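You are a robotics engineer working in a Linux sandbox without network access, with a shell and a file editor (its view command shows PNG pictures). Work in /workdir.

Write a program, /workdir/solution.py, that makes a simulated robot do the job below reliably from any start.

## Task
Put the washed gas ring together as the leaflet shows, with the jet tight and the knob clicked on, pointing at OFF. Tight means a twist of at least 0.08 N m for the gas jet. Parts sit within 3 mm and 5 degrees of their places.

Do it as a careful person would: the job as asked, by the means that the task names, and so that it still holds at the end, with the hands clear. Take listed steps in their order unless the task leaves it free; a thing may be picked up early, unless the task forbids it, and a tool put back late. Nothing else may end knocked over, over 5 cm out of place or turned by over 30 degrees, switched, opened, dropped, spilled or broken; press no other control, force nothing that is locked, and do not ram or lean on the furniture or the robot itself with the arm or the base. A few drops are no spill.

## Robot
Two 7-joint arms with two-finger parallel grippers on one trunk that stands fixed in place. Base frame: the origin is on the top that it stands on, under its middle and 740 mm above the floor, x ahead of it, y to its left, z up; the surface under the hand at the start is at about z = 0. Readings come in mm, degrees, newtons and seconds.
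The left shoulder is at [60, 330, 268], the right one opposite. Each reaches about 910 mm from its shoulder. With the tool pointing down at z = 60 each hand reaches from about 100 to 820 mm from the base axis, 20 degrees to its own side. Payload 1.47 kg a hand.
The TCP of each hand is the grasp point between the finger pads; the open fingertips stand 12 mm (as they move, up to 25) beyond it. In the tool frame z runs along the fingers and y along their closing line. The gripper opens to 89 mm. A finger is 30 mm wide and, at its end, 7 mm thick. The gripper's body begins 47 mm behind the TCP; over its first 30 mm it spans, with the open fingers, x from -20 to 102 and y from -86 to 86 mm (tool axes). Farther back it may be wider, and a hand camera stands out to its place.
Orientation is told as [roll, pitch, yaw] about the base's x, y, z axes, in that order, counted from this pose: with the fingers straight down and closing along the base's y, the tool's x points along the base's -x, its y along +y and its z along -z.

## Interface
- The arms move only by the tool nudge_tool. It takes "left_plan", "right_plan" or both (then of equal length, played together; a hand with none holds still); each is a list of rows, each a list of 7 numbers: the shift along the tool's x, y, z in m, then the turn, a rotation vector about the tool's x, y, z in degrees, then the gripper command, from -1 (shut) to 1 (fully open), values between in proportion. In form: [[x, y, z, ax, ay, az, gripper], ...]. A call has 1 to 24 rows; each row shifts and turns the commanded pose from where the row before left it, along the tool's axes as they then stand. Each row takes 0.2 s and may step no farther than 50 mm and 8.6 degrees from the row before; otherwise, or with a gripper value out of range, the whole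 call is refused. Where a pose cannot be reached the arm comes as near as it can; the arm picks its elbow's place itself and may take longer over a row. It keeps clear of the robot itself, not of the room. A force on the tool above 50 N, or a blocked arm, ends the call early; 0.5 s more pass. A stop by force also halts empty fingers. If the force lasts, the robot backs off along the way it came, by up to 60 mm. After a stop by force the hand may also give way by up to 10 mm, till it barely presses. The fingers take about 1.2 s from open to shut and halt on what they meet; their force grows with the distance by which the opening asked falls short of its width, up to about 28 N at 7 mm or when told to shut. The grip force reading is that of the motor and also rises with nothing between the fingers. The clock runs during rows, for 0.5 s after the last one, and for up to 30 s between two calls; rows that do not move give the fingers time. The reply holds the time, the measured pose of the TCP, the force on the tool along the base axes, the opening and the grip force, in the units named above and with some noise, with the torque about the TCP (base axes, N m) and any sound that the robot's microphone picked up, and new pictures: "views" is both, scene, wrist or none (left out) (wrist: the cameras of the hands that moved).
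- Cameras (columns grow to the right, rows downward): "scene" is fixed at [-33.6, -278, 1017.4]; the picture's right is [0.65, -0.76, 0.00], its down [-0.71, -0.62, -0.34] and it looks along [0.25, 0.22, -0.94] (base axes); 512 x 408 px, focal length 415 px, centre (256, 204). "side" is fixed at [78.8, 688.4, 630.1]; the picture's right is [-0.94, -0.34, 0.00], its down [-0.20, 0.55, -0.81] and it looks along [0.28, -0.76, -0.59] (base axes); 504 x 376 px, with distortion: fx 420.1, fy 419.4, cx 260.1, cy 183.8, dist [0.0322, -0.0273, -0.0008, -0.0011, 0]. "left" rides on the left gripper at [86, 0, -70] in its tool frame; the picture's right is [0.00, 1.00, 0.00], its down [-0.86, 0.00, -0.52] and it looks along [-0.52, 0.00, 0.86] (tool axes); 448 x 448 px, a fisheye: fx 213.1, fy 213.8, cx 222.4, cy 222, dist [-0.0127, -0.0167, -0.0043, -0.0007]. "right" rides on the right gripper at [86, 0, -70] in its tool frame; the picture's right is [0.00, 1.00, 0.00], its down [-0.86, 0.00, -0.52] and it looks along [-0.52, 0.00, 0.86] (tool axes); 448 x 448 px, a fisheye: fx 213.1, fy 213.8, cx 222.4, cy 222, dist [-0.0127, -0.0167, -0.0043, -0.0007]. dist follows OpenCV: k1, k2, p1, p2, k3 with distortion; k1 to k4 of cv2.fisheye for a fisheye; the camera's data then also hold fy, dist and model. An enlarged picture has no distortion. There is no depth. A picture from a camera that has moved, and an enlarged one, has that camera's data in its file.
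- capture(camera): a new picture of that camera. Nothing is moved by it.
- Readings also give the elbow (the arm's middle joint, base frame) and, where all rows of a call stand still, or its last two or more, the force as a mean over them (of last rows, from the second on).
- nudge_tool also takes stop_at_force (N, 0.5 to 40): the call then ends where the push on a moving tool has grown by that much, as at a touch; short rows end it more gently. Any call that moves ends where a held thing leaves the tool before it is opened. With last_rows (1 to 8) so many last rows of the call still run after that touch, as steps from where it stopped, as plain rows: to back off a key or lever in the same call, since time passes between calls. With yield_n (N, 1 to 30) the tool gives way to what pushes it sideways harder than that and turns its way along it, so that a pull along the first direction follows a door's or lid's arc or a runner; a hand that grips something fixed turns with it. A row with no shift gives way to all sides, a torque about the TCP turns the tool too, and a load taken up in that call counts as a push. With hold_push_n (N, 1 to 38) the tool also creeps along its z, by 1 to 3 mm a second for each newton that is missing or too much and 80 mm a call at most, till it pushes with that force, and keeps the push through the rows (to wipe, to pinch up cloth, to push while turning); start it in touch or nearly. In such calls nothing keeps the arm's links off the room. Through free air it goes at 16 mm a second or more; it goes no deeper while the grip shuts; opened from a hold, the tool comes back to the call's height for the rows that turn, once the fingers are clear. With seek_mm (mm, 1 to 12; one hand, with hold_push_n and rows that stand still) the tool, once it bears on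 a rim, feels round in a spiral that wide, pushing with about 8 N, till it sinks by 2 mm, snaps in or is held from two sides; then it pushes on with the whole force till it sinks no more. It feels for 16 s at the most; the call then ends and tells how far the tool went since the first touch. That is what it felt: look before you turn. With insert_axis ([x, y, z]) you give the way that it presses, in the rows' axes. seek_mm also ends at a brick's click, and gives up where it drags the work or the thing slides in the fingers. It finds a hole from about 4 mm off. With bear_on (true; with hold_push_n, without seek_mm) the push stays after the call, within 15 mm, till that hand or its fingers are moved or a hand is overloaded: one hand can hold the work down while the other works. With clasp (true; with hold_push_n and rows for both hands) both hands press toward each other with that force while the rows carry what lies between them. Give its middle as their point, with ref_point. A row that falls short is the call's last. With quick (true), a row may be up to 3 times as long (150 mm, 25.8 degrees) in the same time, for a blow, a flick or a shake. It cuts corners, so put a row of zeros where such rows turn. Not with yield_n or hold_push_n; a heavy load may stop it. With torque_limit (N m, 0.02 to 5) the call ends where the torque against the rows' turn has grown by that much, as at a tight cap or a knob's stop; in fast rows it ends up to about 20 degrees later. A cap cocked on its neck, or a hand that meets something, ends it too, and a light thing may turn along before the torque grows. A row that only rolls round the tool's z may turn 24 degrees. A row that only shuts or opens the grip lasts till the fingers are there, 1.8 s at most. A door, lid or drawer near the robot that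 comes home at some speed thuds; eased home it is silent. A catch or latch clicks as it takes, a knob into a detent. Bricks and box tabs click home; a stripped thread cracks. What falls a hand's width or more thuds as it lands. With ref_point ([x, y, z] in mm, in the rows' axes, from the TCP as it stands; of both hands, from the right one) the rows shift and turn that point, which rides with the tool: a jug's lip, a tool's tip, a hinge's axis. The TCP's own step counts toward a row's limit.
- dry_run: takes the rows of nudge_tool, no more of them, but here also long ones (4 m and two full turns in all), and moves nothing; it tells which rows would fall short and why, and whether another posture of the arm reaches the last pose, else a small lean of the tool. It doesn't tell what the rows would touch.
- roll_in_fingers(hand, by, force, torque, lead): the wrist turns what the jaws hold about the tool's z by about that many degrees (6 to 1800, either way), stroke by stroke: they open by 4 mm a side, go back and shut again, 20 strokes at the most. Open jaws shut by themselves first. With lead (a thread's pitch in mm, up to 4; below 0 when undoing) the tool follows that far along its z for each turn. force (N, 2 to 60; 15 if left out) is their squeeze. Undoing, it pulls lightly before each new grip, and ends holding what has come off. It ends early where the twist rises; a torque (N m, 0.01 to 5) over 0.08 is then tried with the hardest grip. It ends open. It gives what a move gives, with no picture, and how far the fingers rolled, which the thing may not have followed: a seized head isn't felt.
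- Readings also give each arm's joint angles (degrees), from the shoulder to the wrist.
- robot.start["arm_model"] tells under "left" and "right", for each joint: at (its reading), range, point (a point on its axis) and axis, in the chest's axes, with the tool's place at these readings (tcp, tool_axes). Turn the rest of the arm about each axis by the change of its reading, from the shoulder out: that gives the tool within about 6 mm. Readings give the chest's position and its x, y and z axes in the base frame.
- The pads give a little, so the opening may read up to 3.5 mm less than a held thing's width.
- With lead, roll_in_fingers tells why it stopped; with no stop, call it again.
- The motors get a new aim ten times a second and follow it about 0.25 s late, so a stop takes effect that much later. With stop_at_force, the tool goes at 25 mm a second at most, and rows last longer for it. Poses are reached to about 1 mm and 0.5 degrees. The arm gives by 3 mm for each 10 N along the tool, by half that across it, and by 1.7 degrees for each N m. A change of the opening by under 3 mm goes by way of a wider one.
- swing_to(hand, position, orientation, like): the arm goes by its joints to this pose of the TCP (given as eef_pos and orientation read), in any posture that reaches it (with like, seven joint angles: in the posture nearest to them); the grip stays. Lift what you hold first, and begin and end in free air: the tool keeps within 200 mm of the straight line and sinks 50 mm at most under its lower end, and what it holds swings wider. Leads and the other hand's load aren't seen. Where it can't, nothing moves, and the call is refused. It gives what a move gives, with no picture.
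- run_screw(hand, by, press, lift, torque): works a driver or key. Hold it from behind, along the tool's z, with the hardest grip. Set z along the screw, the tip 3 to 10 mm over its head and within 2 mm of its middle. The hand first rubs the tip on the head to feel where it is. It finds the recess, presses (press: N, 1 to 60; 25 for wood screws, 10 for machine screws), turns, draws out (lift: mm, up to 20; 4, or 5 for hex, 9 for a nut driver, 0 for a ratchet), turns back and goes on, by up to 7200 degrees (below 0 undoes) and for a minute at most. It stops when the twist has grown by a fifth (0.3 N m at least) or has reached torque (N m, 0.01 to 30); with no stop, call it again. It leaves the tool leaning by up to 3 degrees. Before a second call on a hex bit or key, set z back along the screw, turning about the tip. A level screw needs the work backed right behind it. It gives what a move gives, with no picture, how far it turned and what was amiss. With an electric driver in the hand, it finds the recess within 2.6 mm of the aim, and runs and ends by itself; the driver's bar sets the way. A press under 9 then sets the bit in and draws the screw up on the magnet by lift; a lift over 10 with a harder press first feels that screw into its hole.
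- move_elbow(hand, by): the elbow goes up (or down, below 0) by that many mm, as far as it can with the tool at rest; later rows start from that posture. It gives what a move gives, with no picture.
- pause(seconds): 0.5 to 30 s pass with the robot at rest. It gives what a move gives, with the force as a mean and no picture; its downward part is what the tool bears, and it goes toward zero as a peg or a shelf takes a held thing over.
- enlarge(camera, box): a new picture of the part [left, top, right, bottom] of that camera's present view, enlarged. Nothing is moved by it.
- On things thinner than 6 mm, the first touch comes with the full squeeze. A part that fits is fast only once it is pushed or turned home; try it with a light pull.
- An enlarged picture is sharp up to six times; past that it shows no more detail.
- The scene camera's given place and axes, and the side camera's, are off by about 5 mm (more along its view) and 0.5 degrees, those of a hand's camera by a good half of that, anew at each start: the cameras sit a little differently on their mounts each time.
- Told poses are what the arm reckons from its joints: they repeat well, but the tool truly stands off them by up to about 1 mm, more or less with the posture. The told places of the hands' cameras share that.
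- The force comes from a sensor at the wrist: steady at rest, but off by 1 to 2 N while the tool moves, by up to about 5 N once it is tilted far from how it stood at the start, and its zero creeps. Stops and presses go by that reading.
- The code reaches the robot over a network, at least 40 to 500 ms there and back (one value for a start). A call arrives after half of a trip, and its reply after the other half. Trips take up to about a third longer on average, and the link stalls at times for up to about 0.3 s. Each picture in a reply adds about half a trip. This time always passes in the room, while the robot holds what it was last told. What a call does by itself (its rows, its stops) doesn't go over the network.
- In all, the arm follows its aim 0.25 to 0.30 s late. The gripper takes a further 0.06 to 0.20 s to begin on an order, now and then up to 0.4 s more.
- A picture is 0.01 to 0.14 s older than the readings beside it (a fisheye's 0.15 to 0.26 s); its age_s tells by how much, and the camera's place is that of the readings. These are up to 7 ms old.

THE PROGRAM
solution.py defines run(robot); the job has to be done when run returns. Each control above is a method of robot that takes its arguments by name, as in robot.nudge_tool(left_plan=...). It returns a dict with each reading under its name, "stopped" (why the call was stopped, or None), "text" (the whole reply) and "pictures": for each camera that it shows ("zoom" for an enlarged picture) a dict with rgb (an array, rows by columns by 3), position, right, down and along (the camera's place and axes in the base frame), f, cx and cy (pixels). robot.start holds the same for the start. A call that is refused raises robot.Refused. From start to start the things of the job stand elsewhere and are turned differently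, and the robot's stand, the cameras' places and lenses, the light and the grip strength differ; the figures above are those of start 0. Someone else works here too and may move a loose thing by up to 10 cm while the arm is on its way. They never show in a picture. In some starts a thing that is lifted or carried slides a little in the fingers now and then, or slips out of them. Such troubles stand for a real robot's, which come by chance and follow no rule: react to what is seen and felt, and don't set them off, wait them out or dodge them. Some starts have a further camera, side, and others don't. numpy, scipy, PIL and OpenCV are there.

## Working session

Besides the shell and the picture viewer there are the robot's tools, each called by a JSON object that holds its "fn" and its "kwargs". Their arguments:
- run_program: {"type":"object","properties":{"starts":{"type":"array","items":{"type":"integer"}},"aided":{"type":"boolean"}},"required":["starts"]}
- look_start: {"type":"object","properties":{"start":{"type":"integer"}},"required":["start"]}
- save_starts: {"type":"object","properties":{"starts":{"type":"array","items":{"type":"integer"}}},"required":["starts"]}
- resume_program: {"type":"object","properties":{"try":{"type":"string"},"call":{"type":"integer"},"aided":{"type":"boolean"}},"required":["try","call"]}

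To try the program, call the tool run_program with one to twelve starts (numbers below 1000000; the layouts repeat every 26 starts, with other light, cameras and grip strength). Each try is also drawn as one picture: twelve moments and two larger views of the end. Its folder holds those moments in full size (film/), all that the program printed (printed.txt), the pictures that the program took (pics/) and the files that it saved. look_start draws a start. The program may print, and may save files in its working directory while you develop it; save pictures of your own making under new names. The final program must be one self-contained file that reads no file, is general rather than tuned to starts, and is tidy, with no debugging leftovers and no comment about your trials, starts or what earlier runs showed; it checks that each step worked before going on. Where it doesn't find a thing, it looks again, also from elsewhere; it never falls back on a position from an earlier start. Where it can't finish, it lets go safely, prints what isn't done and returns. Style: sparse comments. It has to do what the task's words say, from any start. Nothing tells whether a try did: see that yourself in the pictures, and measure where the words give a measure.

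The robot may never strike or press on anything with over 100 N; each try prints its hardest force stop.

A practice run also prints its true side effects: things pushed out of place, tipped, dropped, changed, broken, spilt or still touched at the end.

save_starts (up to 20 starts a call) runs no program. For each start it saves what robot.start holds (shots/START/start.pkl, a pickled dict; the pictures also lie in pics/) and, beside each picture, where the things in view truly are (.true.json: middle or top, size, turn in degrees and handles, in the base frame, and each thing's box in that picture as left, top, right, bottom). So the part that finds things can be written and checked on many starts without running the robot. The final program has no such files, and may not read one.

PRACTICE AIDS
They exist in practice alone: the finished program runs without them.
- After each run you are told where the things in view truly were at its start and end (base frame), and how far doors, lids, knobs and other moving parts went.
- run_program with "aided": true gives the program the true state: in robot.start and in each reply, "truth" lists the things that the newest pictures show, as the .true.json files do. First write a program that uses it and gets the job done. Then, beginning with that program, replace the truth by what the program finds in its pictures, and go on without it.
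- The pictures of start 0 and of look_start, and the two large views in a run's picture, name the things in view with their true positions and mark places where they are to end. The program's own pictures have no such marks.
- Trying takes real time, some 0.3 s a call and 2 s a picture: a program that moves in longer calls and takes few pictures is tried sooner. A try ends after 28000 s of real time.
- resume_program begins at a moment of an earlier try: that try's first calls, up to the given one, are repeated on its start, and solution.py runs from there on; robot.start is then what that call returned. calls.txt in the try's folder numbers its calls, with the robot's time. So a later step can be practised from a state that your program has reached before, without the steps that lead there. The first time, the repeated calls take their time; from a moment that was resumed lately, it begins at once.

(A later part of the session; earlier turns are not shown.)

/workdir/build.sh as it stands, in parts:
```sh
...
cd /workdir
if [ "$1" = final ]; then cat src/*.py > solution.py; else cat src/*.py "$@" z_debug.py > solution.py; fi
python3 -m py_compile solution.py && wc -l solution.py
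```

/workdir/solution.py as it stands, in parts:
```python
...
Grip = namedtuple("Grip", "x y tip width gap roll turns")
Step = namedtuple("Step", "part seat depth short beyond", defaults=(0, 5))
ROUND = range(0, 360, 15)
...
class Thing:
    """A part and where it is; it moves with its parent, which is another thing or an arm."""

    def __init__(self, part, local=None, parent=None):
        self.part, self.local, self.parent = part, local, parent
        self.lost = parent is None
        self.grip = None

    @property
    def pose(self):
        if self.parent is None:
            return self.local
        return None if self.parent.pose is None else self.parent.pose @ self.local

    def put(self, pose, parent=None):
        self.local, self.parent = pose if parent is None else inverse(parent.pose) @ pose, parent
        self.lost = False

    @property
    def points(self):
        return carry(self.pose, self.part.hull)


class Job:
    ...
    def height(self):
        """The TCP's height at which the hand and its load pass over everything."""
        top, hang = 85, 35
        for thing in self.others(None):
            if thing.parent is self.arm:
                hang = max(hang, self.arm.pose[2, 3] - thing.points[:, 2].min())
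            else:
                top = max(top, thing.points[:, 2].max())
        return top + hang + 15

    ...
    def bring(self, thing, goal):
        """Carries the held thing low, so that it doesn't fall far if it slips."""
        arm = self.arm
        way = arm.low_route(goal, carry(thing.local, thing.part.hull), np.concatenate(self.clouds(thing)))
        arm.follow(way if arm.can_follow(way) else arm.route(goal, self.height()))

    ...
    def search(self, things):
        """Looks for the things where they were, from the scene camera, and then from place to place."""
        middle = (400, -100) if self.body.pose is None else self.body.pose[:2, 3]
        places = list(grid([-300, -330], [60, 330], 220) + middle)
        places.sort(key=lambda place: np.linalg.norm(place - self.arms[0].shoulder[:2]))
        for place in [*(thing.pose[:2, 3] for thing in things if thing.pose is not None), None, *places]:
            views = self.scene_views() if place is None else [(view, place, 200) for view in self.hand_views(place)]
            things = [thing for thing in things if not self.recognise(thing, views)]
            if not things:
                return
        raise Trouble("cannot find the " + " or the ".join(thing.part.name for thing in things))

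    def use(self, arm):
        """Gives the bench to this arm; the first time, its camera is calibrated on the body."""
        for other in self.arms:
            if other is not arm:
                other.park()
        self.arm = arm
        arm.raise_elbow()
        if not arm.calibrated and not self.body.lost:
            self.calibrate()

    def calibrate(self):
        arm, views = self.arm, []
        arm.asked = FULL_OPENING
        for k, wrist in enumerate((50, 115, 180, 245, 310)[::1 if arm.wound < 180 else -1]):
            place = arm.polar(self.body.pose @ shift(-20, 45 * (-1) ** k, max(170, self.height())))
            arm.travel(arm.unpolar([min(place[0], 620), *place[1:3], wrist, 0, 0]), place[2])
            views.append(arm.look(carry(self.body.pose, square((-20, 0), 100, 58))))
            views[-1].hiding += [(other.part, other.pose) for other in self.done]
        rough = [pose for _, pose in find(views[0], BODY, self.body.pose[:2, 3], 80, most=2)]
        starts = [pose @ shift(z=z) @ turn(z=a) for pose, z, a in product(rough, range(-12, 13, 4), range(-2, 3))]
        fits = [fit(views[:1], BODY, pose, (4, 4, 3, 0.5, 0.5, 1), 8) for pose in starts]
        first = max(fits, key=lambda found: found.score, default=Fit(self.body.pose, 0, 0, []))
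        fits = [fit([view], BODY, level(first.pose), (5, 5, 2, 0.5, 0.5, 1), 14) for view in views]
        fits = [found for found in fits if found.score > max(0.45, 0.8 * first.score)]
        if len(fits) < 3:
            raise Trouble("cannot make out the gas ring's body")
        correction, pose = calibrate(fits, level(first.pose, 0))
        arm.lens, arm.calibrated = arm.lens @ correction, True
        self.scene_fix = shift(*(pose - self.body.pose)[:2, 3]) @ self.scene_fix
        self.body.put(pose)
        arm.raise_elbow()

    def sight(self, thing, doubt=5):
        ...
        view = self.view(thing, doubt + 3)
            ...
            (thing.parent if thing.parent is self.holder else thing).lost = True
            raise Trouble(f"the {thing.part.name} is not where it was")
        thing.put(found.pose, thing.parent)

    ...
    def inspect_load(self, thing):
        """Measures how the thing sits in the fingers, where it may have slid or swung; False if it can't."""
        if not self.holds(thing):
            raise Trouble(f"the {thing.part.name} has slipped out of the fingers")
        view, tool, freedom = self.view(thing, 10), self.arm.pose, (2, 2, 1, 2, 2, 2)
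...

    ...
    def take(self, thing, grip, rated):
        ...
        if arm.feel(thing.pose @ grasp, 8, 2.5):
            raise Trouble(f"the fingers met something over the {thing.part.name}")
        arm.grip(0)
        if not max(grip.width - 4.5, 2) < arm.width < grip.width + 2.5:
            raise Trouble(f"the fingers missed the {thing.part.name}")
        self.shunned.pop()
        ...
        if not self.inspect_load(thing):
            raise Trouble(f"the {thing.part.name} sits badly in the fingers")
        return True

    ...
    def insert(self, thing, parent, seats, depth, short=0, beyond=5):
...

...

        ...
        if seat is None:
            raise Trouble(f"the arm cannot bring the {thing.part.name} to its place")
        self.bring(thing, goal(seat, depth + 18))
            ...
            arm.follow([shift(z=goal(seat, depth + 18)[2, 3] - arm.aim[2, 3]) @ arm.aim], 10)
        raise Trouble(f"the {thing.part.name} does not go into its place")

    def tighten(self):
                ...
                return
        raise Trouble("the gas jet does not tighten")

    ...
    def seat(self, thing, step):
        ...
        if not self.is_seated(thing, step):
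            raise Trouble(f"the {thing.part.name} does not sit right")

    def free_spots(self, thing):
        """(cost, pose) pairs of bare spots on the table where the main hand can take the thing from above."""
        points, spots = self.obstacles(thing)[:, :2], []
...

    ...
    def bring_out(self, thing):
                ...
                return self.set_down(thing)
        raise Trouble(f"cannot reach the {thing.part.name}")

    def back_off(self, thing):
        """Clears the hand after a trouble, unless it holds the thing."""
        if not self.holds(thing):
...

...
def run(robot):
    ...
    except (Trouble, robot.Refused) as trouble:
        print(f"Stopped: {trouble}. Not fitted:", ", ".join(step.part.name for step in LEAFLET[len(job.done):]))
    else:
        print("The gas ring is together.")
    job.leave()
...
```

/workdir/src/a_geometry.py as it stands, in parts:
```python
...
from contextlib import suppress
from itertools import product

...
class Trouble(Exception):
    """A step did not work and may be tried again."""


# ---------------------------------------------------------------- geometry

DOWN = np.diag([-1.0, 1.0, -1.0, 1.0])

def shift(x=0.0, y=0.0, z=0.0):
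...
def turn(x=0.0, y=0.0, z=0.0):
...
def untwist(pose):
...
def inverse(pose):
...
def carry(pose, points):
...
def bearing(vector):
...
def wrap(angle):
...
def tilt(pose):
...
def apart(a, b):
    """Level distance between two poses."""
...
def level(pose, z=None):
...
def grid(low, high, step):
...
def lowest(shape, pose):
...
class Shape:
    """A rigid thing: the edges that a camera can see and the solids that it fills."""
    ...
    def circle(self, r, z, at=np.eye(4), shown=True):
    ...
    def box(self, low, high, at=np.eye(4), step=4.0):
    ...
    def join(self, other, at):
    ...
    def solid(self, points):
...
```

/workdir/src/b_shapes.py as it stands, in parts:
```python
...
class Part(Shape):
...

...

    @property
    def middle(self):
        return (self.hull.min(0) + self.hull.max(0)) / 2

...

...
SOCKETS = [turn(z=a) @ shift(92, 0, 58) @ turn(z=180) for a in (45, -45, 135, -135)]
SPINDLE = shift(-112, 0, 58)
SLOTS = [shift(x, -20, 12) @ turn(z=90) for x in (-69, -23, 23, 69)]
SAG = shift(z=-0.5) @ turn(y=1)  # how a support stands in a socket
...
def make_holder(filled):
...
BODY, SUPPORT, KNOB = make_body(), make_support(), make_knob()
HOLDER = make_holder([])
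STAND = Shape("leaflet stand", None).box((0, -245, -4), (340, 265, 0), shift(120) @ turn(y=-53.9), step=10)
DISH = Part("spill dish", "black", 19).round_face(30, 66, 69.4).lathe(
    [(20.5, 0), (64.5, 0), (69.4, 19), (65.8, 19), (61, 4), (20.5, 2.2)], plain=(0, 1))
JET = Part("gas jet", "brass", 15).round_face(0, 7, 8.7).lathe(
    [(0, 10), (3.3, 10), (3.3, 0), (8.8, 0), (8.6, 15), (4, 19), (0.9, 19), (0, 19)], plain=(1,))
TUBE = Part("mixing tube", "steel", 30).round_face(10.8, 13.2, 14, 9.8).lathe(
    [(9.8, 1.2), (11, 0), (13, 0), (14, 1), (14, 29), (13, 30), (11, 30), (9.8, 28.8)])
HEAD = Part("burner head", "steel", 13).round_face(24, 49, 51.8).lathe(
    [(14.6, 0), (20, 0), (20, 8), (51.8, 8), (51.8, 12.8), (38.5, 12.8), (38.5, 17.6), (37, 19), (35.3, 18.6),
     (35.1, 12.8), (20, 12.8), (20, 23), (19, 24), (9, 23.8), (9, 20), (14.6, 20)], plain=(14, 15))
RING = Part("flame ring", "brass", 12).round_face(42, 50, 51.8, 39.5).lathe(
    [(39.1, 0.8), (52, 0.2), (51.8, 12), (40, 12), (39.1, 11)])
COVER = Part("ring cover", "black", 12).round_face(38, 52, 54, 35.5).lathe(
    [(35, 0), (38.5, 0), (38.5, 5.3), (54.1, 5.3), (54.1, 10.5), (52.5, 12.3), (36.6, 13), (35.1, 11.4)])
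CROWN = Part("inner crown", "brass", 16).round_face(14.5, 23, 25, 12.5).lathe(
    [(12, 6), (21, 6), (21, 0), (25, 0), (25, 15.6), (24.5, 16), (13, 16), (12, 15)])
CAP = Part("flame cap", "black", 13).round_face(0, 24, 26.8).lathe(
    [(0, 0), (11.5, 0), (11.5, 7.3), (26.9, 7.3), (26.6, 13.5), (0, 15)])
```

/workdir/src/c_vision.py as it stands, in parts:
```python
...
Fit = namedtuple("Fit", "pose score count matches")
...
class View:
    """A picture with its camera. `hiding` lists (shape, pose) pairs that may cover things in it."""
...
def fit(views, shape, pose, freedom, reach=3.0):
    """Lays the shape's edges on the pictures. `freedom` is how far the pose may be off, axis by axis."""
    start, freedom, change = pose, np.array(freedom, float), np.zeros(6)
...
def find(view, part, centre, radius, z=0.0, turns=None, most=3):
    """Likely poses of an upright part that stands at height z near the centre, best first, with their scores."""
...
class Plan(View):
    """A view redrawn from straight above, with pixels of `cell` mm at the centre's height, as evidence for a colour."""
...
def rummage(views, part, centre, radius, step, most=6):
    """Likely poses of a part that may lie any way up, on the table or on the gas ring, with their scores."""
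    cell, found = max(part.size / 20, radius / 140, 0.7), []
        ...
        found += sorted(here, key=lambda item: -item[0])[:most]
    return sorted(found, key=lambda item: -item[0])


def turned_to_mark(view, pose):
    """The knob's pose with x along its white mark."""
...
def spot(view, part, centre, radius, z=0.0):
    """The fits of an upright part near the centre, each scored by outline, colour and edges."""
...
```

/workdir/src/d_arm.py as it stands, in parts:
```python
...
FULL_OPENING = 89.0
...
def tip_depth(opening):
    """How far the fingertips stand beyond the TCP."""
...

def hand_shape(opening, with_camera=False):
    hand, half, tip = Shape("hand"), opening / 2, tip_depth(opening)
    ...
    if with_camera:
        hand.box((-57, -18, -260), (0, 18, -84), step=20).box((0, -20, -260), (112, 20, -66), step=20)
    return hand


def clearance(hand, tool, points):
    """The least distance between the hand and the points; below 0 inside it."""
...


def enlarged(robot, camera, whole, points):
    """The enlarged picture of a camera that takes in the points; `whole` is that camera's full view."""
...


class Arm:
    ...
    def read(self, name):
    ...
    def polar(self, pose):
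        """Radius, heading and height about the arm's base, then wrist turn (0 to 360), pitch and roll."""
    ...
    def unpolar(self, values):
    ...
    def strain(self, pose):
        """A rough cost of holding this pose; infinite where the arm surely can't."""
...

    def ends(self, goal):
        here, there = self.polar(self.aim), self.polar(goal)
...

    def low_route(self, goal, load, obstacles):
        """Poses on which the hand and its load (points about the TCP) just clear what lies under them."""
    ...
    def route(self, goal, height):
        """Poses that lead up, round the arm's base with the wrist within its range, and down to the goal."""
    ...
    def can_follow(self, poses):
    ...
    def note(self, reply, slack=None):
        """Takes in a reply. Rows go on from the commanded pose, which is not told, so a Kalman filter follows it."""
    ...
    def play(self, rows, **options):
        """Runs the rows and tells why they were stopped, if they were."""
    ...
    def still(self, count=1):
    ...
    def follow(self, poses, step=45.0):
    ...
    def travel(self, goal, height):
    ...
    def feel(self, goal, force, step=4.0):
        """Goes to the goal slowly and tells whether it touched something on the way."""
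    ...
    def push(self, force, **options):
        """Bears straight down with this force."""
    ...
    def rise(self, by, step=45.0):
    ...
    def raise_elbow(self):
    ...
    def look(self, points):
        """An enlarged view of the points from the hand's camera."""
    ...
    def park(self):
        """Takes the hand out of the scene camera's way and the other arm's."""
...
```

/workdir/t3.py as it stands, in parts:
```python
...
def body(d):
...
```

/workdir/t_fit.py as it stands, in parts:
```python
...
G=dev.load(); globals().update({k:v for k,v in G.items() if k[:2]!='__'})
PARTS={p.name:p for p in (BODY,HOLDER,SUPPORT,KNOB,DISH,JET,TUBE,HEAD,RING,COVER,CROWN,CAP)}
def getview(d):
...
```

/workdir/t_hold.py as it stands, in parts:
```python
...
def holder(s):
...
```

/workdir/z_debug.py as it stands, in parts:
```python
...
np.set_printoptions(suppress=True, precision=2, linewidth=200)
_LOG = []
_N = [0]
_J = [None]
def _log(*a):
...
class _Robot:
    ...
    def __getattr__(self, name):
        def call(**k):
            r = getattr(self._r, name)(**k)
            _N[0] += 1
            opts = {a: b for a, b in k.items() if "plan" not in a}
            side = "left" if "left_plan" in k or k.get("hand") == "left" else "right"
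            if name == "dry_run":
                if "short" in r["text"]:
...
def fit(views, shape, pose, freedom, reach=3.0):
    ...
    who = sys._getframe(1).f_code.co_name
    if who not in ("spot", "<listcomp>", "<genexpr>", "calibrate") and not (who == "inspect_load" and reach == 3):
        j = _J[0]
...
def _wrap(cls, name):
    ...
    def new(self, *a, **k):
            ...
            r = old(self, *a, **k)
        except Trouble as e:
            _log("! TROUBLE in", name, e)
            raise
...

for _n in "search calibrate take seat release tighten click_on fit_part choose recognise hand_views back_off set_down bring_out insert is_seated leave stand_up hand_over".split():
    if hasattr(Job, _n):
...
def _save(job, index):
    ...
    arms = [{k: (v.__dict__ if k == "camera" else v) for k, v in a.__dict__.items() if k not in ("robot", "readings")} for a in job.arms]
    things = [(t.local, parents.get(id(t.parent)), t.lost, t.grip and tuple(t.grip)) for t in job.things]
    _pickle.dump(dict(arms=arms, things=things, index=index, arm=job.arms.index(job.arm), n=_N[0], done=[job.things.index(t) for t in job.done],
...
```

```bash
cd /workdir && cat > src/e_job.py <<'EOF'


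# ---------------------------------------------------------------- grips

# The fingers close along y on `width`, and open by `gap` on each side. A grip with a y takes a round part by its wall.
Grip = namedtuple("Grip", "x y z width gap roll turns")
ROUND = range(0, 360, 15)
GRIPS = {  # for fitting a part; z is the height of the fingertips
    DISH: Grip(0, 63.1, 7, 6, 7, -16, ROUND),
    JET: Grip(0, 0, 3, 17.6, 8, 0, ROUND),
    TUBE: Grip(0, 0, 8, 28, 8, 0, ROUND),
    HEAD: Grip(0, 0, 14.5, 40, 3.5, 0, ROUND),
    RING: Grip(0, 43.9, 7, 16, 6, 0, ROUND),
    COVER: Grip(0, 42.7, 4.5, 22.6, 5, 0, ROUND),
    CROWN: Grip(0, 0, 10.5, 50, 6, 0, ROUND),
    CAP: Grip(0, 0, 6.5, 54, 6, 0, ROUND),
    SUPPORT: Grip(8, 0, 50, 10, 8, 0, (0, 180)),
    KNOB: Grip(0, 0, 13.5, 11.6, 8, 0, (0, 180)),
}
PINCHES = {  # for moving a part, however it lies; z is the height of the middle of the touch
    DISH: [Grip(0, 64.9, 13, 6, 7, -16, ROUND)],
    JET: [Grip(0, 0, z, 17.6, 6, 0, ROUND) for z in (7.5, 11)],
    TUBE: [Grip(0, 0, z, 28, 6, 0, ROUND) for z in (13, 22)],
    HEAD: [Grip(0, 0, z, 40, 3.5, 0, ROUND) for z in (19.5, 3)],
    RING: [Grip(0, 44.5, 6, 15, 6, 0, ROUND)],
    COVER: [Grip(0, 43.5, 8.5, 21.5, 6, 0, ROUND)],
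    CROWN: [Grip(0, 0, 8, 50, 5, 0, ROUND)],
    CAP: [Grip(0, 0, 10.4, 54, 5, 0, ROUND)],
    KNOB: [Grip(0, 0, 5.3, 36, 5, 0, ROUND), Grip(0, 0, 19.5, 11.6, 6, 0, (0, 180))],
    SUPPORT: [Grip(23, 0, 66, 62, 5, 0, (90, 270)), Grip(0, 0, 35, 70, 5, 90, (0, 180)),
              *[Grip(0, 0, z, 16, 5, 0, (90, 270)) for z in (14, 36)],
              *[Grip(x, 0, z, 10, 6, 0, (0, 180)) for x, z in ((8, 60), (0, 25), (35, 65))]],
}
LEANS = [(0, 0), (15, 0), (15, 8), (25, 0), (35, 0), (45, 0), (52, 1.5), (58, 3.5)]
# From a tilt up to this, a part that is let go falls upright.
RIGHTS_ITSELF = {DISH: 60, JET: 25, TUBE: 20, HEAD: 75, RING: 75, COVER: 75, CROWN: 55, CAP: 75, KNOB: 45, SUPPORT: 3}


def grip_frames(grip):
    for yaw, flip in product(grip.turns, (0, 180) if grip.y else (0,)):
        yield shift(grip.x) @ turn(z=yaw) @ shift(0, grip.y, grip.z) @ turn(x=grip.roll) @ turn(z=flip)


def fingers(grip, lean=0.0, back=0.0):
    """The tool's pose in a frame whose floor the lowest corner of the fingertips touches."""
    corner = 15.5 * np.sin(np.radians(abs(lean)))
    tips = shift(np.sign(lean) * (back - corner), 0, corner) @ turn(y=lean)
    return tips @ shift(z=tip_depth(grip.width)) @ DOWN


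def opening(grip):
    return grip.width + 2 * grip.gap


def drawn_back(tool, by):
    """The tool raised as steeply as it can be with its pads staying in their planes."""
    way = np.array([0, 0, 1]) - tool[2, 1] * tool[:3, 1]
    return shift(*by * way / np.linalg.norm(way)) @ tool


def insertable(grasp):
    """Whether a support that is held like this can be stood in a socket."""
    return lowest(hand_shape(20, True), grasp) > 21 and tilt(grasp @ DOWN) < 50


def laid_down(part, grip, grasp):
    """The pose on the table, as near to upright as the hand allows, of a part that is held like this."""
    axis = np.r_[grasp[:2, 1], 0] / (np.linalg.norm(grasp[:2, 1]) + 1e-9)
    if part is SUPPORT:
        poses = [turn(x=90), turn(x=-90)]
    else:
        angles = [*range(0, RIGHTS_ITSELF[part] + 1, 5), *([90] if part in (JET, TUBE, CROWN, KNOB) else []), 180]
        poses = [turn(*axis * angle * side) for angle in angles for side in (1, -1)]
    for pose in poses:
        pose = shift(z=-lowest(part, pose)) @ pose
        if tilt(pose @ grasp @ DOWN) < 72:
            gap = max(2 - lowest(hand_shape(opening(grip), True), pose @ grasp), 0)
            if gap < 4 + tilt(pose) / 10:
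                return shift(z=gap) @ pose
    return None


def pinches(part, pose, outward):
    """(cost, grip, grasp) for the ways to take a part as it lies; those that let it be stood upright are cheapest."""
    up = np.r_[0.05 * outward[:2] / np.linalg.norm(outward[:2]), 1] @ pose[:3, :3]
    for grip in PINCHES[part]:
        for frame in grip_frames(grip):
            frame = turn(z=bearing(up)) @ frame if grip.turns is ROUND else frame
            x, slope, z = (pose @ frame)[2, :3]
            frame = frame @ turn(y=np.degrees(np.arctan2(x, z)))
            for depth, (lean, back), side in product((2.5, 4, 6, 9), LEANS, (1, -1)) if abs(slope) < 0.8 else ():
                grasp = frame @ shift(z=-depth) @ fingers(grip, side * lean, back)
                if lowest(hand_shape(opening(grip), True), pose @ grasp) < 0.8 or (lean, side) == (0, -1):
                    continue
                cost = tilt(pose @ grasp @ DOWN) / 12 + 8 / depth + 4 * abs(slope)
                if part is SUPPORT and insertable(grasp):
                    yield cost + tilt(grasp @ DOWN) / 12, grip, grasp
                elif (end := laid_down(part, grip, grasp)) is not None:
                    share = tilt(end) / RIGHTS_ITSELF[part]
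                    cost += tilt(end @ grasp @ DOWN) / 20 + lowest(part, end) / 3
                    yield cost + (5 * share if share < 1.01 else 20 + tilt(end) / 8), grip, grasp


# ---------------------------------------------------------------- the job

# A part goes `depth` deep into its seat, is pressed on towards `beyond` past it, and is let go `short` of it.
Step = namedtuple("Step", "part seat depth short beyond", defaults=(0, 5))
LEAFLET = [
    Step(DISH, shift(z=58), 6),
    Step(JET, shift(z=64), 10, short=4),
    Step(TUBE, shift(z=64), 19),
    Step(HEAD, shift(z=74), 20),
    Step(RING, shift(z=87), 6),
    Step(COVER, shift(z=94.5), 5),
    Step(CROWN, shift(z=92), 6, short=3.8, beyond=-3.8),  # any lower, the opening fingers would lift the cover
    Step(CAP, shift(z=102), 6),
    *[Step(SUPPORT, socket @ SAG, 19) for socket in SOCKETS],
    Step(KNOB, SPINDLE @ shift(z=2), 12),
]
FLAT = (2, 2, 0.01, 0.01, 0.01, 2)
COLUMN = np.concatenate([Shape("column").circle(30, z).points / (30, 30, 1) for z in range(10, 340, 15)])
ARM_BASE = COLUMN * np.where(COLUMN[:, 2:] < 45, (84, 84, 1), (65, 65, 1))


def square(centre, half, z=0.0):
    return grid([-half, -half, z], [half, half, z], 2 * half) + (*centre[:2], 0)


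def alike(a, b, within):
    return np.abs(untwist(inverse(a) @ b)).max() < within


class Thing:
    """A part and where it is; it moves with its parent, which is another thing or an arm."""

    def __init__(self, part, local=None, parent=None):
        self.part, self.local, self.parent = part, local, parent
        self.lost, self.fallen, self.grip = parent is None, False, None

    @property
    def pose(self):
        if self.parent is None:
            return self.local
        return None if self.parent.pose is None else self.parent.pose @ self.local

    def put(self, pose, parent=None):
        self.local, self.parent = pose if parent is None else inverse(parent.pose) @ pose, parent
        self.lost = False

    def drop(self):
        """From now on it may lie anywhere and any way up."""
        self.put(self.pose)
        self.lost = self.fallen = True

    @property
    def points(self):
        return carry(self.pose, self.part.hull)

    @property
    def middle(self):
        return carry(self.pose, self.part.middle)


class Job:
    def __init__(self, robot):
        readings = dict(robot.start)
        self.robot = robot
        self.arms = [Arm(robot, side, readings) for side in ("right", "left")]
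        self.arm = self.arms[0]
        self.body, self.holder = Thing(BODY), Thing(HOLDER)
        self.things = [self.body, self.holder, *[Thing(SUPPORT, slot @ SAG, self.holder) for slot in SLOTS]]
        self.things += [Thing(step.part) for step in LEAFLET if step.part is not SUPPORT]
        self.done, self.bare, self.shunned = [], [], []
        self.scene_fix = np.eye(4)

    # -------- the room

    def others(self, thing):
        return [other for other in self.things if other is not thing and other.pose is not None]

    def known(self, thing):
        """(shape, pose) pairs of all that stands on the table but this thing."""
        return [(other.part, other.pose) for other in self.others(thing)] + [(STAND, self.body.pose)]

    def terrain(self, thing):
        return np.concatenate([carry(pose, shape.hull) for shape, pose in self.known(thing)])

    def obstacles(self, thing):
        bases = [ARM_BASE + (*arm.shoulder[:2], 0) for arm in self.arms]
        return np.concatenate([self.terrain(thing), *bases, COLUMN * (30, 30, 1)])

    def over_body(self, pose):
        x, y = (inverse(self.body.pose) @ pose)[:2, 3]
        return -142 < x < 98 and abs(y) < 102

    def could_rest(self, thing, pose):
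        """Whether the thing would lie on something, and in nothing."""
        def sunk(z):
            points = carry(shift(z=z) @ pose, thing.part.hull)
            inside = [shape.solid(carry(inverse(at), points)) for shape, at in self.known(thing)[:-1]]
            return np.any([points[:, 2] < 0, *inside], 0).mean()

        return sunk(2.5) < 0.03 and sunk(-4) > 0

    def height(self):
        """The TCP's height at which the hand and its load pass over everything."""
        top, hang = 85, 35
        for thing in self.others(None):
            if thing.parent is self.arm:
                hang = max(hang, self.arm.pose[2, 3] - thing.points[:, 2].min())
            else:
                top = max(top, thing.points[:, 2].max())
        return top + hang + 15

    def bring(self, thing, goal):
        """Carries the held thing low, so that it doesn't fall far if it slips."""
        arm = self.arm
        way = arm.low_route(goal, carry(thing.local, thing.part.hull), self.terrain(thing))
        arm.follow(way if arm.can_follow(way) else arm.route(goal, self.height()))

    def choose(self, options, points):
        """The answer of the cheapest (cost, tool, opening, answer) that is clear of the points and in reach."""
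        arm, roomy, refused = self.arm, [], []
        options = [(cost + arm.effort(tool), tool, *rest) for cost, tool, *rest in options]
        for cost, tool, width, answer in sorted(options, key=lambda option: option[0]):
            if np.isfinite(cost) and len(roomy) < 150:
                hand = hand_shape(width, True)
                room = clearance(hand, [drawn_back(tool, by) for by in (0, 12, 30, 60)], points)
                if room > 0.2 and lowest(hand, tool) > 0.5:
                    roomy.append((cost + 8 / room + 3 * sum(alike(tool, bad, 20) for bad in self.shunned), tool, answer))
        for _, tool, answer in sorted(roomy, key=lambda option: option[0]):
            if len(refused) < 25 and not any(alike(tool, bad, 6) for bad in refused):
                if arm.can_follow([*arm.route(drawn_back(tool, 55), self.height()), tool]):
                    return answer
                refused.append(tool)
        return None

    # -------- looking

    def view(self, thing, margin):
        points = thing.points
        view = self.arm.look(np.concatenate([points + offset for offset in square((0, 0), margin)]))
        view.hiding += [(other.part, other.pose) for other in self.others(thing) if apart(other.pose, thing.pose) < 220]
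        return view

    def scene_views(self):
        for arm in self.arms:
            arm.park()
        whole = View(self.robot.capture(camera="scene")["pictures"]["scene"])
        if self.body.pose is None:
            return [(whole, (400, 0), 500)]
        whole.pose, views = self.scene_fix @ whole.pose, []
        for centre in grid([-250, -265], [40, 265], 300) + self.body.pose[:2, 3]:
            views.append((View(enlarged(self.robot, "scene", whole, square(centre, 190)), whole.pose), centre, 230))
        return views

    def hand_views(self, centre, count=1, half=150, z=0.0):
        """Views of what lies round the centre from a hand's camera, each from another side."""
        views = []
        for arm in self.arms:
            aims = [(back / 60, shift(*centre[:2], 250) @ turn(z=yaw) @ shift(-back) @ DOWN)
                    for yaw in range(0, 360, 30) for back in (30, 80, 130, 180)]
            aims = [(cost + arm.effort(aim), aim) for cost, aim in aims
                    if np.hypot(*aim[:2, 3]) > 170 and arm.polar(aim)[0] > 200 and 40 < aim[0, 3] < 560]
            for cost, aim in sorted(aims, key=lambda item: item[0]):
                if np.isfinite(cost) and all(apart(aim @ arm.lens, view.pose) > 140 for view in views):
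                    if arm is not self.arm or arm.parked:
                        self.use(arm)
                    if arm.can_follow(arm.route(aim, 250)):
                        arm.asked = FULL_OPENING
                        arm.travel(aim, 250)
                        views.append(arm.look(square(centre, half, z)))
                if len(views) == count:
                    return views
            if len(views) > 1:
                break
        return views

    def places(self, near):
        """Places to look from that cover the bench, the nearest first."""
        middle = (400, -100) if self.body.pose is None else self.body.pose[:2, 3]
        return sorted(grid([-300, -330], [60, 330], 220) + middle, key=lambda place: np.linalg.norm(place - near[:2]))

    def recognise(self, thing, views):
        """Takes the best sighting on the table as the thing's place."""
        part, sure = thing.part, 0.42
        if thing is self.holder:
            part, sure = make_holder([other.local for other in self.things if other.parent is thing]), 0.36
        fits = [found for view, centre, radius in views for found in spot(view, part, centre, radius)]
        for found in sorted(fits, key=lambda found: -found.score):
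            if found.score > sure and (thing is self.body or not self.over_body(found.pose)):
                thing.put(found.pose)
                return True
        return False

    def search(self, things):
        """Looks for upright things where they were, from the scene camera, and then from place to place."""
        were = [thing.pose[:2, 3] for thing in things if thing.pose is not None]
        for place in [*were, None, *self.places(self.arms[0].shoulder)]:
            if not things:
                return
            views = self.scene_views() if place is None else [(view, place, 200) for view in self.hand_views(place)]
            things = [thing for thing in things if not self.recognise(thing, views)]
        if things:
            raise Trouble("cannot find the " + " or the ".join(thing.part.name for thing in things))

    def survey(self, thing, centre, radius, step):
        """Views of a place from three sides, and the poses in which the thing may lie there."""
        views = self.hand_views(centre, 3, min(radius + thing.part.size, 150), centre[2] if len(centre) > 2 else 0)
        for view in views:
            view.hiding += self.known(thing)
        return views, rummage(views, thing.part, centre, radius, step) if views else []

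    def make_out(self, thing, centre):
        """Takes a close look for a fallen thing, and notes its pose if it is there."""
        views, guesses = self.survey(thing, centre, 30, 20 if thing.part.spin else 15)
        fits = [found for found in settle(views, thing.part, guesses) if self.could_rest(thing, found.pose)]
        if fits and len(views) > 1:
            thing.put(right_way_up(thing.part, fits[0].pose))
        return not thing.lost

    def trace(self, thing):
        """Finds a fallen thing."""
        last, tried = thing.middle, []
        for place in [last, *self.places(last)]:
            spots = [carry(pose, thing.part.middle) for pose in self.survey(thing, place[:2], 200, 30)[1]]
            quota = len(tried) + 3
            for centre in [*spots[:2], last, *spots[2:]]:
                if len(tried) < quota and all(np.linalg.norm((centre - old)[:2]) > 25 for old in tried):
                    tried.append(centre)
                    if self.make_out(thing, centre):
                        return
        raise Hopeless(f"cannot find the {thing.part.name}")

    def use(self, arm):
        """Gives the bench to this arm; the first time, its camera is calibrated on the body."""
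        for other in self.arms:
            if other is not arm:
                other.park()
        self.arm = arm
        arm.raise_elbow()
        if not arm.calibrated and not self.body.lost:
            self.calibrate()

    def calibrate(self):
        arm, views = self.arm, []
        arm.asked = FULL_OPENING
        for k, wrist in enumerate((50, 115, 180, 245, 310)[::1 if arm.wound < 180 else -1]):
            place = arm.polar(self.body.pose @ shift(-20, 45 * (-1) ** k, max(170, self.height())))
            arm.travel(arm.unpolar([min(place[0], 620), *place[1:3], wrist, 0, 0]), place[2])
            views.append(arm.look(carry(self.body.pose, square((-20, 0), 100, 58))))
            views[-1].hiding += [(other.part, other.pose) for other in self.done]
        rough = [pose for _, pose in find(views[0], BODY, self.body.pose[:2, 3], 80, most=2)]
        starts = [pose @ shift(z=z) @ turn(z=a) for pose, z, a in product(rough, range(-12, 13, 4), range(-2, 3))]
        fits = [fit(views[:1], BODY, pose, (4, 4, 3, 0.5, 0.5, 1), 8) for pose in starts]
        first = max(fits, key=lambda found: found.score, default=Fit(self.body.pose, 0, 0, []))
        fits = [fit([view], BODY, level(first.pose), (5, 5, 2, 0.5, 0.5, 1), 14) for view in views]
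        fits = [found for found in fits if found.score > max(0.45, 0.8 * first.score)]
        if len(fits) < 3:
            raise Trouble("cannot make out the gas ring's body")
        correction, pose = calibrate(fits, level(first.pose, 0))
        arm.lens, arm.calibrated = arm.lens @ correction, True
        self.scene_fix = shift(*(pose - self.body.pose)[:2, 3]) @ self.scene_fix
        self.body.put(pose)
        arm.raise_elbow()

    def sight(self, thing, doubt=5):
        """Refines the place of a thing that is under the hand."""
        view = self.view(thing, doubt + 3)
        fits = [fit([view], thing.part, thing.pose, (0.7, 0.7, 0.7, 1, 1, 1) if thing.fallen else FLAT, 5)]
        if doubt > 5 and not thing.fallen:
            turns = bearing(thing.pose[:2, 0]) + (np.arange(-6, 7, 3) if len(thing.part.turns) > 1 else np.zeros(1))
            for _, pose in find(view, thing.part, thing.pose[:2, 3], doubt, thing.pose[2, 3], turns, 1):
                pose = turned_to_mark(view, pose) if thing.part is KNOB else pose
                fits.append(fit([view], thing.part, pose @ inverse(level(thing.pose)) @ thing.pose, FLAT, 3))
        found = max(fits, key=lambda found: found.score)
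        if found.score < (0.3 if thing.fallen else 0.4):
            (thing.parent or thing).lost = True
            raise Trouble(f"the {thing.part.name} is not where it was")
        thing.put(found.pose, thing.parent)

    def holds(self, thing):
        return thing.parent is self.arm and self.arm.width > max(thing.grip.width - 5, 2)

    def inspect_load(self, thing):
        """Measures how the thing sits in the fingers, where it may have slid or swung; False if it can't."""
        if not self.holds(thing):
            raise Trouble(f"the {thing.part.name} has slipped out of the fingers")
        view, tool, freedom = self.view(thing, 10), self.arm.pose, (2, 2, 1, 2, 2, 2)
        found = fit([view], thing.part, thing.pose, freedom, 4)
        if found.score < 0.55:
            pads = tool @ shift(z=tip_depth(thing.grip.width) - 4)
            for drop, swing in product((0, 3, 6, 10, 14), (0, -7, 7, -15, 15, -25, 25)):
                start = pads @ turn(y=swing) @ inverse(pads) @ shift(z=-drop) @ thing.pose
                other = fit([view], thing.part, start, freedom, 3)
                found = other if other.score > found.score + 0.02 else found
        if found.score > 0.36:
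            thing.put(found.pose, self.arm)
        return found.score > 0.36

    def fits_seat(self, part, pose, step):
        off = inverse(self.body.pose @ step.seat) @ pose
        low = off[2, 3] < (1.6 if part in (JET, KNOB) else 2.8)
        straight = tilt(off) < 4 and (not part.spin or abs(bearing(off[:2, 0])) < 4.5)
        return low and straight and np.hypot(*off[:2, 3]) < 2.8

    def is_seated(self, thing, step):
        part, seat = thing.part, self.body.pose @ step.seat
        thing.put(seat if part.spin else seat @ turn(z=bearing(thing.pose[:2, 0])), self.body)
        view = self.view(thing, 10)
        found = fit([view], part, thing.pose, (1, 1, 2, 2, 2, 3), 4)
        marked = part is not KNOB or alike(turned_to_mark(view, found.pose), found.pose, 15)
        return found.score > 0.4 and marked and self.fits_seat(part, found.pose, step)

    # -------- handling

    def take(self, thing, ways, points):
        """Picks the thing up in one of the (cost, grip, grasp) ways, clear of the points; False if this arm can't."""
        arm = self.arm
        for _ in range(3):
            was = thing.pose
            own = thing.points if thing.fallen else np.zeros((0, 3))
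            way = self.choose([(cost, was @ grasp, opening(grip), (grip, grasp)) for cost, grip, grasp in ways],
                              np.r_[points, own])
            if way is None:
                return False
            thing.grip, grasp = way
            arm.asked = opening(thing.grip)
            arm.travel(drawn_back(was @ grasp, 55), self.height())
            self.sight(thing, 20)
            if alike(was, thing.pose, 6) and arm.can_follow([thing.pose @ grasp]):
                break
        else:
            return False
        clear = min(thing.points[:, 2].max() - lowest(hand_shape(arm.asked), thing.pose @ grasp) + 5, 40)
        arm.follow([drawn_back(thing.pose @ grasp, by) for by in (55, clear)])
        self.sight(thing)
        self.shunned.append(thing.pose @ grasp)
        arm.follow([drawn_back(thing.pose @ grasp, clear)])
        if arm.feel(thing.pose @ grasp, 8, 2.5):
            raise Trouble(f"the fingers met something over the {thing.part.name}")
        arm.grip(0)
        if not max(thing.grip.width - 5, 2) < arm.width < thing.grip.width + 2.5:
            raise Trouble(f"the fingers missed the {thing.part.name}")
        if thing.parent is None and not thing.fallen:
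            self.bare.append(thing.pose)
        lift = 30 if thing.parent is self.holder else 10
        thing.put(thing.pose, arm)
        arm.follow([shift(z=lift) @ arm.aim], 10)
        if not self.inspect_load(thing):
            raise Trouble(f"the {thing.part.name} sits badly in the fingers")
        self.shunned.pop()
        return True

    def release(self, thing, parent):
        arm = self.arm
        arm.grip(thing.grip.width + min(2 * thing.grip.gap, 7))
        thing.put(thing.pose, parent)
        thing.fallen = False
        away = arm.aim @ shift(z=-70) if 30 < tilt(thing.pose) < 80 else shift(z=40) @ arm.aim
        arm.play(arm.rows([away], 15))

    def insert(self, thing, parent, seats, depth, short=0, beyond=5):
        """Lowers the held thing into one of the parent's (cost, seat) pairs."""
        arm = self.arm

        def goal(seat, above):
            return shift(z=above) @ parent.pose @ seat @ inverse(thing.local)

        def stuck():
            return thing.pose[2, 3] > (parent.pose @ seat)[2, 3] + short + 1.5

        options = [(cost, goal(seat, short + 3), thing.grip.width + 6, seat) for cost, seat in seats]
        seat = self.choose(options, self.obstacles(thing))
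        if seat is None:
            raise Trouble(f"the arm cannot bring the {thing.part.name} to its place")
        self.bring(thing, goal(seat, depth + 12))
        for _ in range(3):
            self.sight(parent)
            if not self.inspect_load(thing):
                break
            arm.follow([goal(seat, depth + 12)])
            if not arm.feel(goal(seat, depth + 3), 8):
                arm.feel(goal(seat, -beyond), 8, 1.0)
            if stuck() and self.inspect_load(thing) and stuck():
                arm.push(12, seek_mm=3)
                if beyond < 0:
                    arm.rise(max(goal(seat, short)[2, 3] - arm.aim[2, 3], 0))
            if not self.holds(thing):
                break
            if not stuck() or self.inspect_load(thing) and not stuck():
                return
            arm.follow([shift(z=goal(seat, depth + 12)[2, 3] - arm.aim[2, 3]) @ arm.aim], 10)
        raise Trouble(f"the {thing.part.name} does not go into its place")

    def tighten(self):
        for _ in range(3):
            reply = self.robot.roll_in_fingers(hand=self.arm.side, by=1800, force=15, torque=0.15, lead=1.0)
            stopped = self.arm.note(reply)
            if stopped and "torque" in stopped:
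                return
        raise Trouble("the gas jet does not tighten")

    def click_on(self):
        if not self.arm.heard:
            self.arm.push(25)

    def seat(self, thing, step):
        seats = [(0, step.seat @ turn(z=yaw)) for yaw in ((0,) if thing.part.spin else ROUND)]
        self.arm.heard.clear()
        self.insert(thing, self.body, seats, *step[2:])
        if thing.part is JET:
            self.tighten()
        if thing.part is KNOB:
            self.click_on()
        self.release(thing, self.body)
        if not self.is_seated(thing, step):
            raise Trouble(f"the {thing.part.name} does not sit right")

    def free_spots(self, thing, margin):
        """(cost, pose) pairs of bare spots on the table where the main hand can take the thing from above."""
        tree, spots = cKDTree(self.obstacles(thing)[:, :2]), []
        known = [shift(*pose[:2, 3]) for pose in self.bare]
        for k, pose in enumerate(known + [self.body.pose @ shift(*p) for p in grid([-270, -280], [40, 280], 20)]):
            room = tree.query(pose[:2, 3])[0] - thing.part.size
            if room > 15 and 270 < self.arms[0].polar(pose)[0] < 600 and np.hypot(*pose[:2, 3]) > 220:
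                cost = apart(pose, thing.pose) / 300 + margin / min(room, 70) + (k >= len(known))
                spots.append((cost, shift(*pose[:2, 3])))
        picked = []
        for cost, pose in sorted(spots, key=lambda spot: spot[0]):
            if len(picked) < 8 and all(apart(pose, other) > 50 for _, other in picked):
                picked.append((cost, pose))
        return picked

    def hindrance(self, pose, points):
        """What it would cost the main hand to take a lying thing, leaning towards its top."""
        tool = shift(*pose[:2, 3], 15) @ turn(z=bearing(-pose[:2, 2])) @ turn(y=-55) @ shift(z=20) @ DOWN
        return min(self.arms[0].strain(tool), 10) + 10 * (clearance(hand_shape(60, True), [tool], points) < 5)

    def set_down(self, thing):
        """Puts the held thing, upright if the grip allows, where the main hand can take it from above."""
        arm, part, grasp = self.arm, thing.part, inverse(thing.local)
        if part is SUPPORT and insertable(grasp):
            taken = [other.local for other in self.things if other.parent is self.holder]
            seats = [(yaw / 180 - self.arms[0].polar(self.holder.pose @ slot)[0] / 25, slot @ turn(z=yaw) @ SAG)
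                     for slot, yaw in product(SLOTS, (0, 180)) if all(apart(slot, other) > 20 for other in taken)]
            self.insert(thing, self.holder, seats, 20)
            return self.release(thing, self.holder)
        rest, points, options = laid_down(part, thing.grip, grasp), self.obstacles(thing), []
        if rest is None:
            rest = shift(z=-min(lowest(part, thing.pose), lowest(hand_shape(arm.width), arm.pose) - 2)) @ thing.pose
        rest = shift(*-carry(rest, part.middle)[:2]) @ rest
        lying = RIGHTS_ITSELF[part] + 1 < tilt(rest) < 120
        for (cost, place), yaw in product(self.free_spots(thing, 60 + 3 * tilt(rest)), range(0, 360, 20)):
            pose = place @ turn(z=yaw) @ rest
            cost += abs(wrap(arm.polar(pose @ grasp)[3] - arm.wound)) / 200
            cost += self.hindrance(pose, points) if lying else 0
            options.append((cost, pose @ grasp, thing.grip.width + 7, pose))
        pose = self.choose(options, points)
        if pose is None:
            raise Trouble(f"no room to put the {part.name} down")
        self.bring(thing, shift(z=10) @ pose @ grasp)
        seen = self.inspect_load(thing)
        above = min(lowest(part, thing.pose) + 4, lowest(hand_shape(thing.grip.width + 7, True), arm.pose) - 1)
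        arm.feel(shift(z=-above) @ arm.aim, 5, 1.0)
        self.release(thing, None)
        if seen and tilt(thing.pose) < 6 and thing.pose[2, 3] < 3:
            thing.put(level(thing.pose, 0))
        else:
            thing.drop()

    def bring_out(self, thing):
        """Moves a thing that the main hand can't take for fitting, with another grip or with the other hand."""
        for arm in self.arms:
            self.use(arm)
            if self.take(thing, list(pinches(thing.part, thing.pose, thing.middle - arm.shoulder)), self.obstacles(thing)):
                return self.set_down(thing)
        raise Trouble(f"cannot reach the {thing.part.name}")

    def back_off(self, thing, again):
        """Clears the hand after a trouble, unless it holds the thing."""
        arm = self.arm
        if not self.holds(thing):
            if again or thing.parent in (arm, self.body):
                thing.drop()
            (thing.parent or thing).lost = True
            if thing.grip and arm.width < opening(thing.grip) - 1:
                arm.grip(max(arm.width + 6, opening(thing.grip)))
        arm.play(arm.rows([drawn_back(arm.aim, 30)], 15))

    def fitting_ways(self, thing, step):
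        """(cost, grip, grasp) for the ways to take the thing for its seat."""
        grip, seat, ways = GRIPS[step.part], self.body.pose @ step.seat, []
        for k, frame in enumerate(grip_frames(grip)):
            grasp = frame @ fingers(grip)
            cost = self.arms[0].strain(seat @ grasp) + 3.5 * k * (step.part is SUPPORT) if step.part.spin else 0
            if tilt(thing.pose) < 40:
                ways.append((cost + tilt(thing.pose @ grasp @ DOWN) / 10, grip, grasp))
        return ways

    def fit_part(self, step):
        spare = [thing for thing in self.things if thing.part is step.part and thing not in self.done]
        thing, troubles = max(spare, key=lambda thing: self.arms[0].polar(thing.pose)[0]), []
        if thing.parent is self.holder and len(spare) == len(SLOTS):
            self.holder.lost = True
        for _ in range(12):
            try:
                if self.holds(thing):
                    self.set_down(thing)
                self.search([other for other in self.things if other.lost and not other.fallen])
                if thing.lost:
                    self.trace(thing)
                    if step.part not in (JET, KNOB) and self.fits_seat(step.part, thing.pose, step):
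                        thing.put(thing.pose, self.body)
                        return self.done.append(thing)
                self.use(self.arms[0])
                if self.take(thing, self.fitting_ways(thing, step), self.obstacles(thing)):
                    self.seat(thing, step)
                    return self.done.append(thing)
                self.bring_out(thing)
            except Trouble as trouble:
                self.back_off(thing, str(trouble) in troubles)
                troubles.append(str(trouble))
        raise Hopeless(troubles[-1] if troubles else f"cannot stand the {step.part.name} upright")

    def work(self):
        self.search([self.body])
        self.arms.sort(key=lambda arm: np.linalg.norm(arm.shoulder[:2] - self.body.pose[:2, 3]))
        self.use(self.arms[0])
        self.search([thing for thing in self.things if thing.lost])
        for step in LEAFLET:
            self.fit_part(step)

    def leave(self):
        for thing in self.things:
            if self.holds(thing):
                try:
                    self.set_down(thing)
                except Trouble:
                    self.arm.feel(shift(z=-self.arm.aim[2, 3]) @ self.arm.aim, 6, 2.0)
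                    self.release(thing, None)
        for arm in self.arms:
            with suppress(Trouble):
                arm.park()


def run(robot):
    job = Job(robot)
    try:
        job.work()
    except (Trouble, Hopeless, robot.Refused) as trouble:
        print(f"Stopped: {trouble}. Not fitted:", ", ".join(step.part.name for step in LEAFLET[len(job.done):]))
    else:
        print("The gas ring is together.")
    job.leave()
EOF
python3 - <<'EOF'
p='src/a_geometry.py'; s=open(p).read()
s=s.replace('''    """A step did not work and may be tried again."""
''','''    """A step did not work and may be tried again."""


class Hopeless(Exception):
    """There is no use in trying again."""
''')
s=s.replace("from itertools","from functools import cached_property, lru_cache\nfrom itertools")
open(p,'w').write(s)
p='src/b_shapes.py'; s=open(p).read()
s=s.replace("    @property\n    def middle","    @cached_property\n    def middle").replace("    @property\n    def size","    @cached_property\n    def size")
open(p,'w').write(s)
p='src/d_arm.py'; s=open(p).read()
s=s.replace("def hand_shape(opening, with_camera=False):","@lru_cache(256)\ndef hand_shape(opening, with_camera=False):")
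s=s.replace("box((0, -20, -260), (112, 20, -66), step=20)\n","box((0, -20, -260), (112, 20, -66), step=20)\n        hand.box((-70, -70, -300), (70, 70, -200), step=35)\n")
a=s.index("def clearance"); b=s.index("def enlarged")
s=s[:a]+'''def clearance(hand, tools, points):
    """The least distance, up to 20, between the points and the hand at any of these poses; below 0 inside it."""
    least = 20.0
    for tool in tools:
        local = carry(inverse(tool), points)
        local = local[np.all((local > hand.hull.min(0) - least) & (local < hand.hull.max(0) + least), 1)]
        for into, low, high in hand.boxes:
            beyond = np.abs(carry(into, local) - (low + high) / 2) - (high - low) / 2
            beyond = beyond[np.all(beyond < least, 1)]
            distance = np.linalg.norm(np.maximum(beyond, 0), axis=1) + np.minimum(beyond.max(1), 0)
            least = distance.min(initial=least)
        if least < 0:
            break
    return least


'''+s[b:]
s=s.replace('''    def ends(self''','''    def effort(self, pose):
        return self.strain(pose) + abs(self.polar(pose)[3] - self.wound) / 200

    def ends(self''')
open(p,'w').write(s)
p='src/c_vision.py'; s=open(p).read()
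s=s.replace("    return sorted(found, key=lambda item: -item[0])\n",'''    return [pose for _, pose in sorted(found, key=lambda item: -item[0])]


def settle(views, part, guesses):
    """The guesses that can be laid on the pictures well, best first."""
    rated = []
    for pose in guesses:
        for reach in (8, 3):
            found = fit(views, part, pose, (6, 6, 6, 12, 12, 12), reach)
            pose = found.pose
        cell = max(part.size / 40, 0.5)
        plans = [Plan(view, carry(pose, part.middle), 0, cell, part) for view in views]
        evidence = sum(plan.evidence(part, pose, cell).item() for plan in plans)
        rated.append((found.score * evidence, found))
        NOTE(found, evidence * cell / part.size / len(views))
    return [found for rating, found in sorted(rated, key=lambda item: -item[0]) if found.score > 0.45 and rating > 0]


def NOTE(*a):
    pass


def right_way_up(part, pose):
    """The tube and the flame ring are the same either way up."""
    if part in (TUBE, RING) and tilt(pose) > 90:
        return pose @ shift(z=2 * part.middle[2]) @ turn(x=180)
    return pose
''')
s=s.replace("on the table or on the gas ring, with their scores.","on the table or on the gas ring, best first.")
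open(p,'w').write(s)
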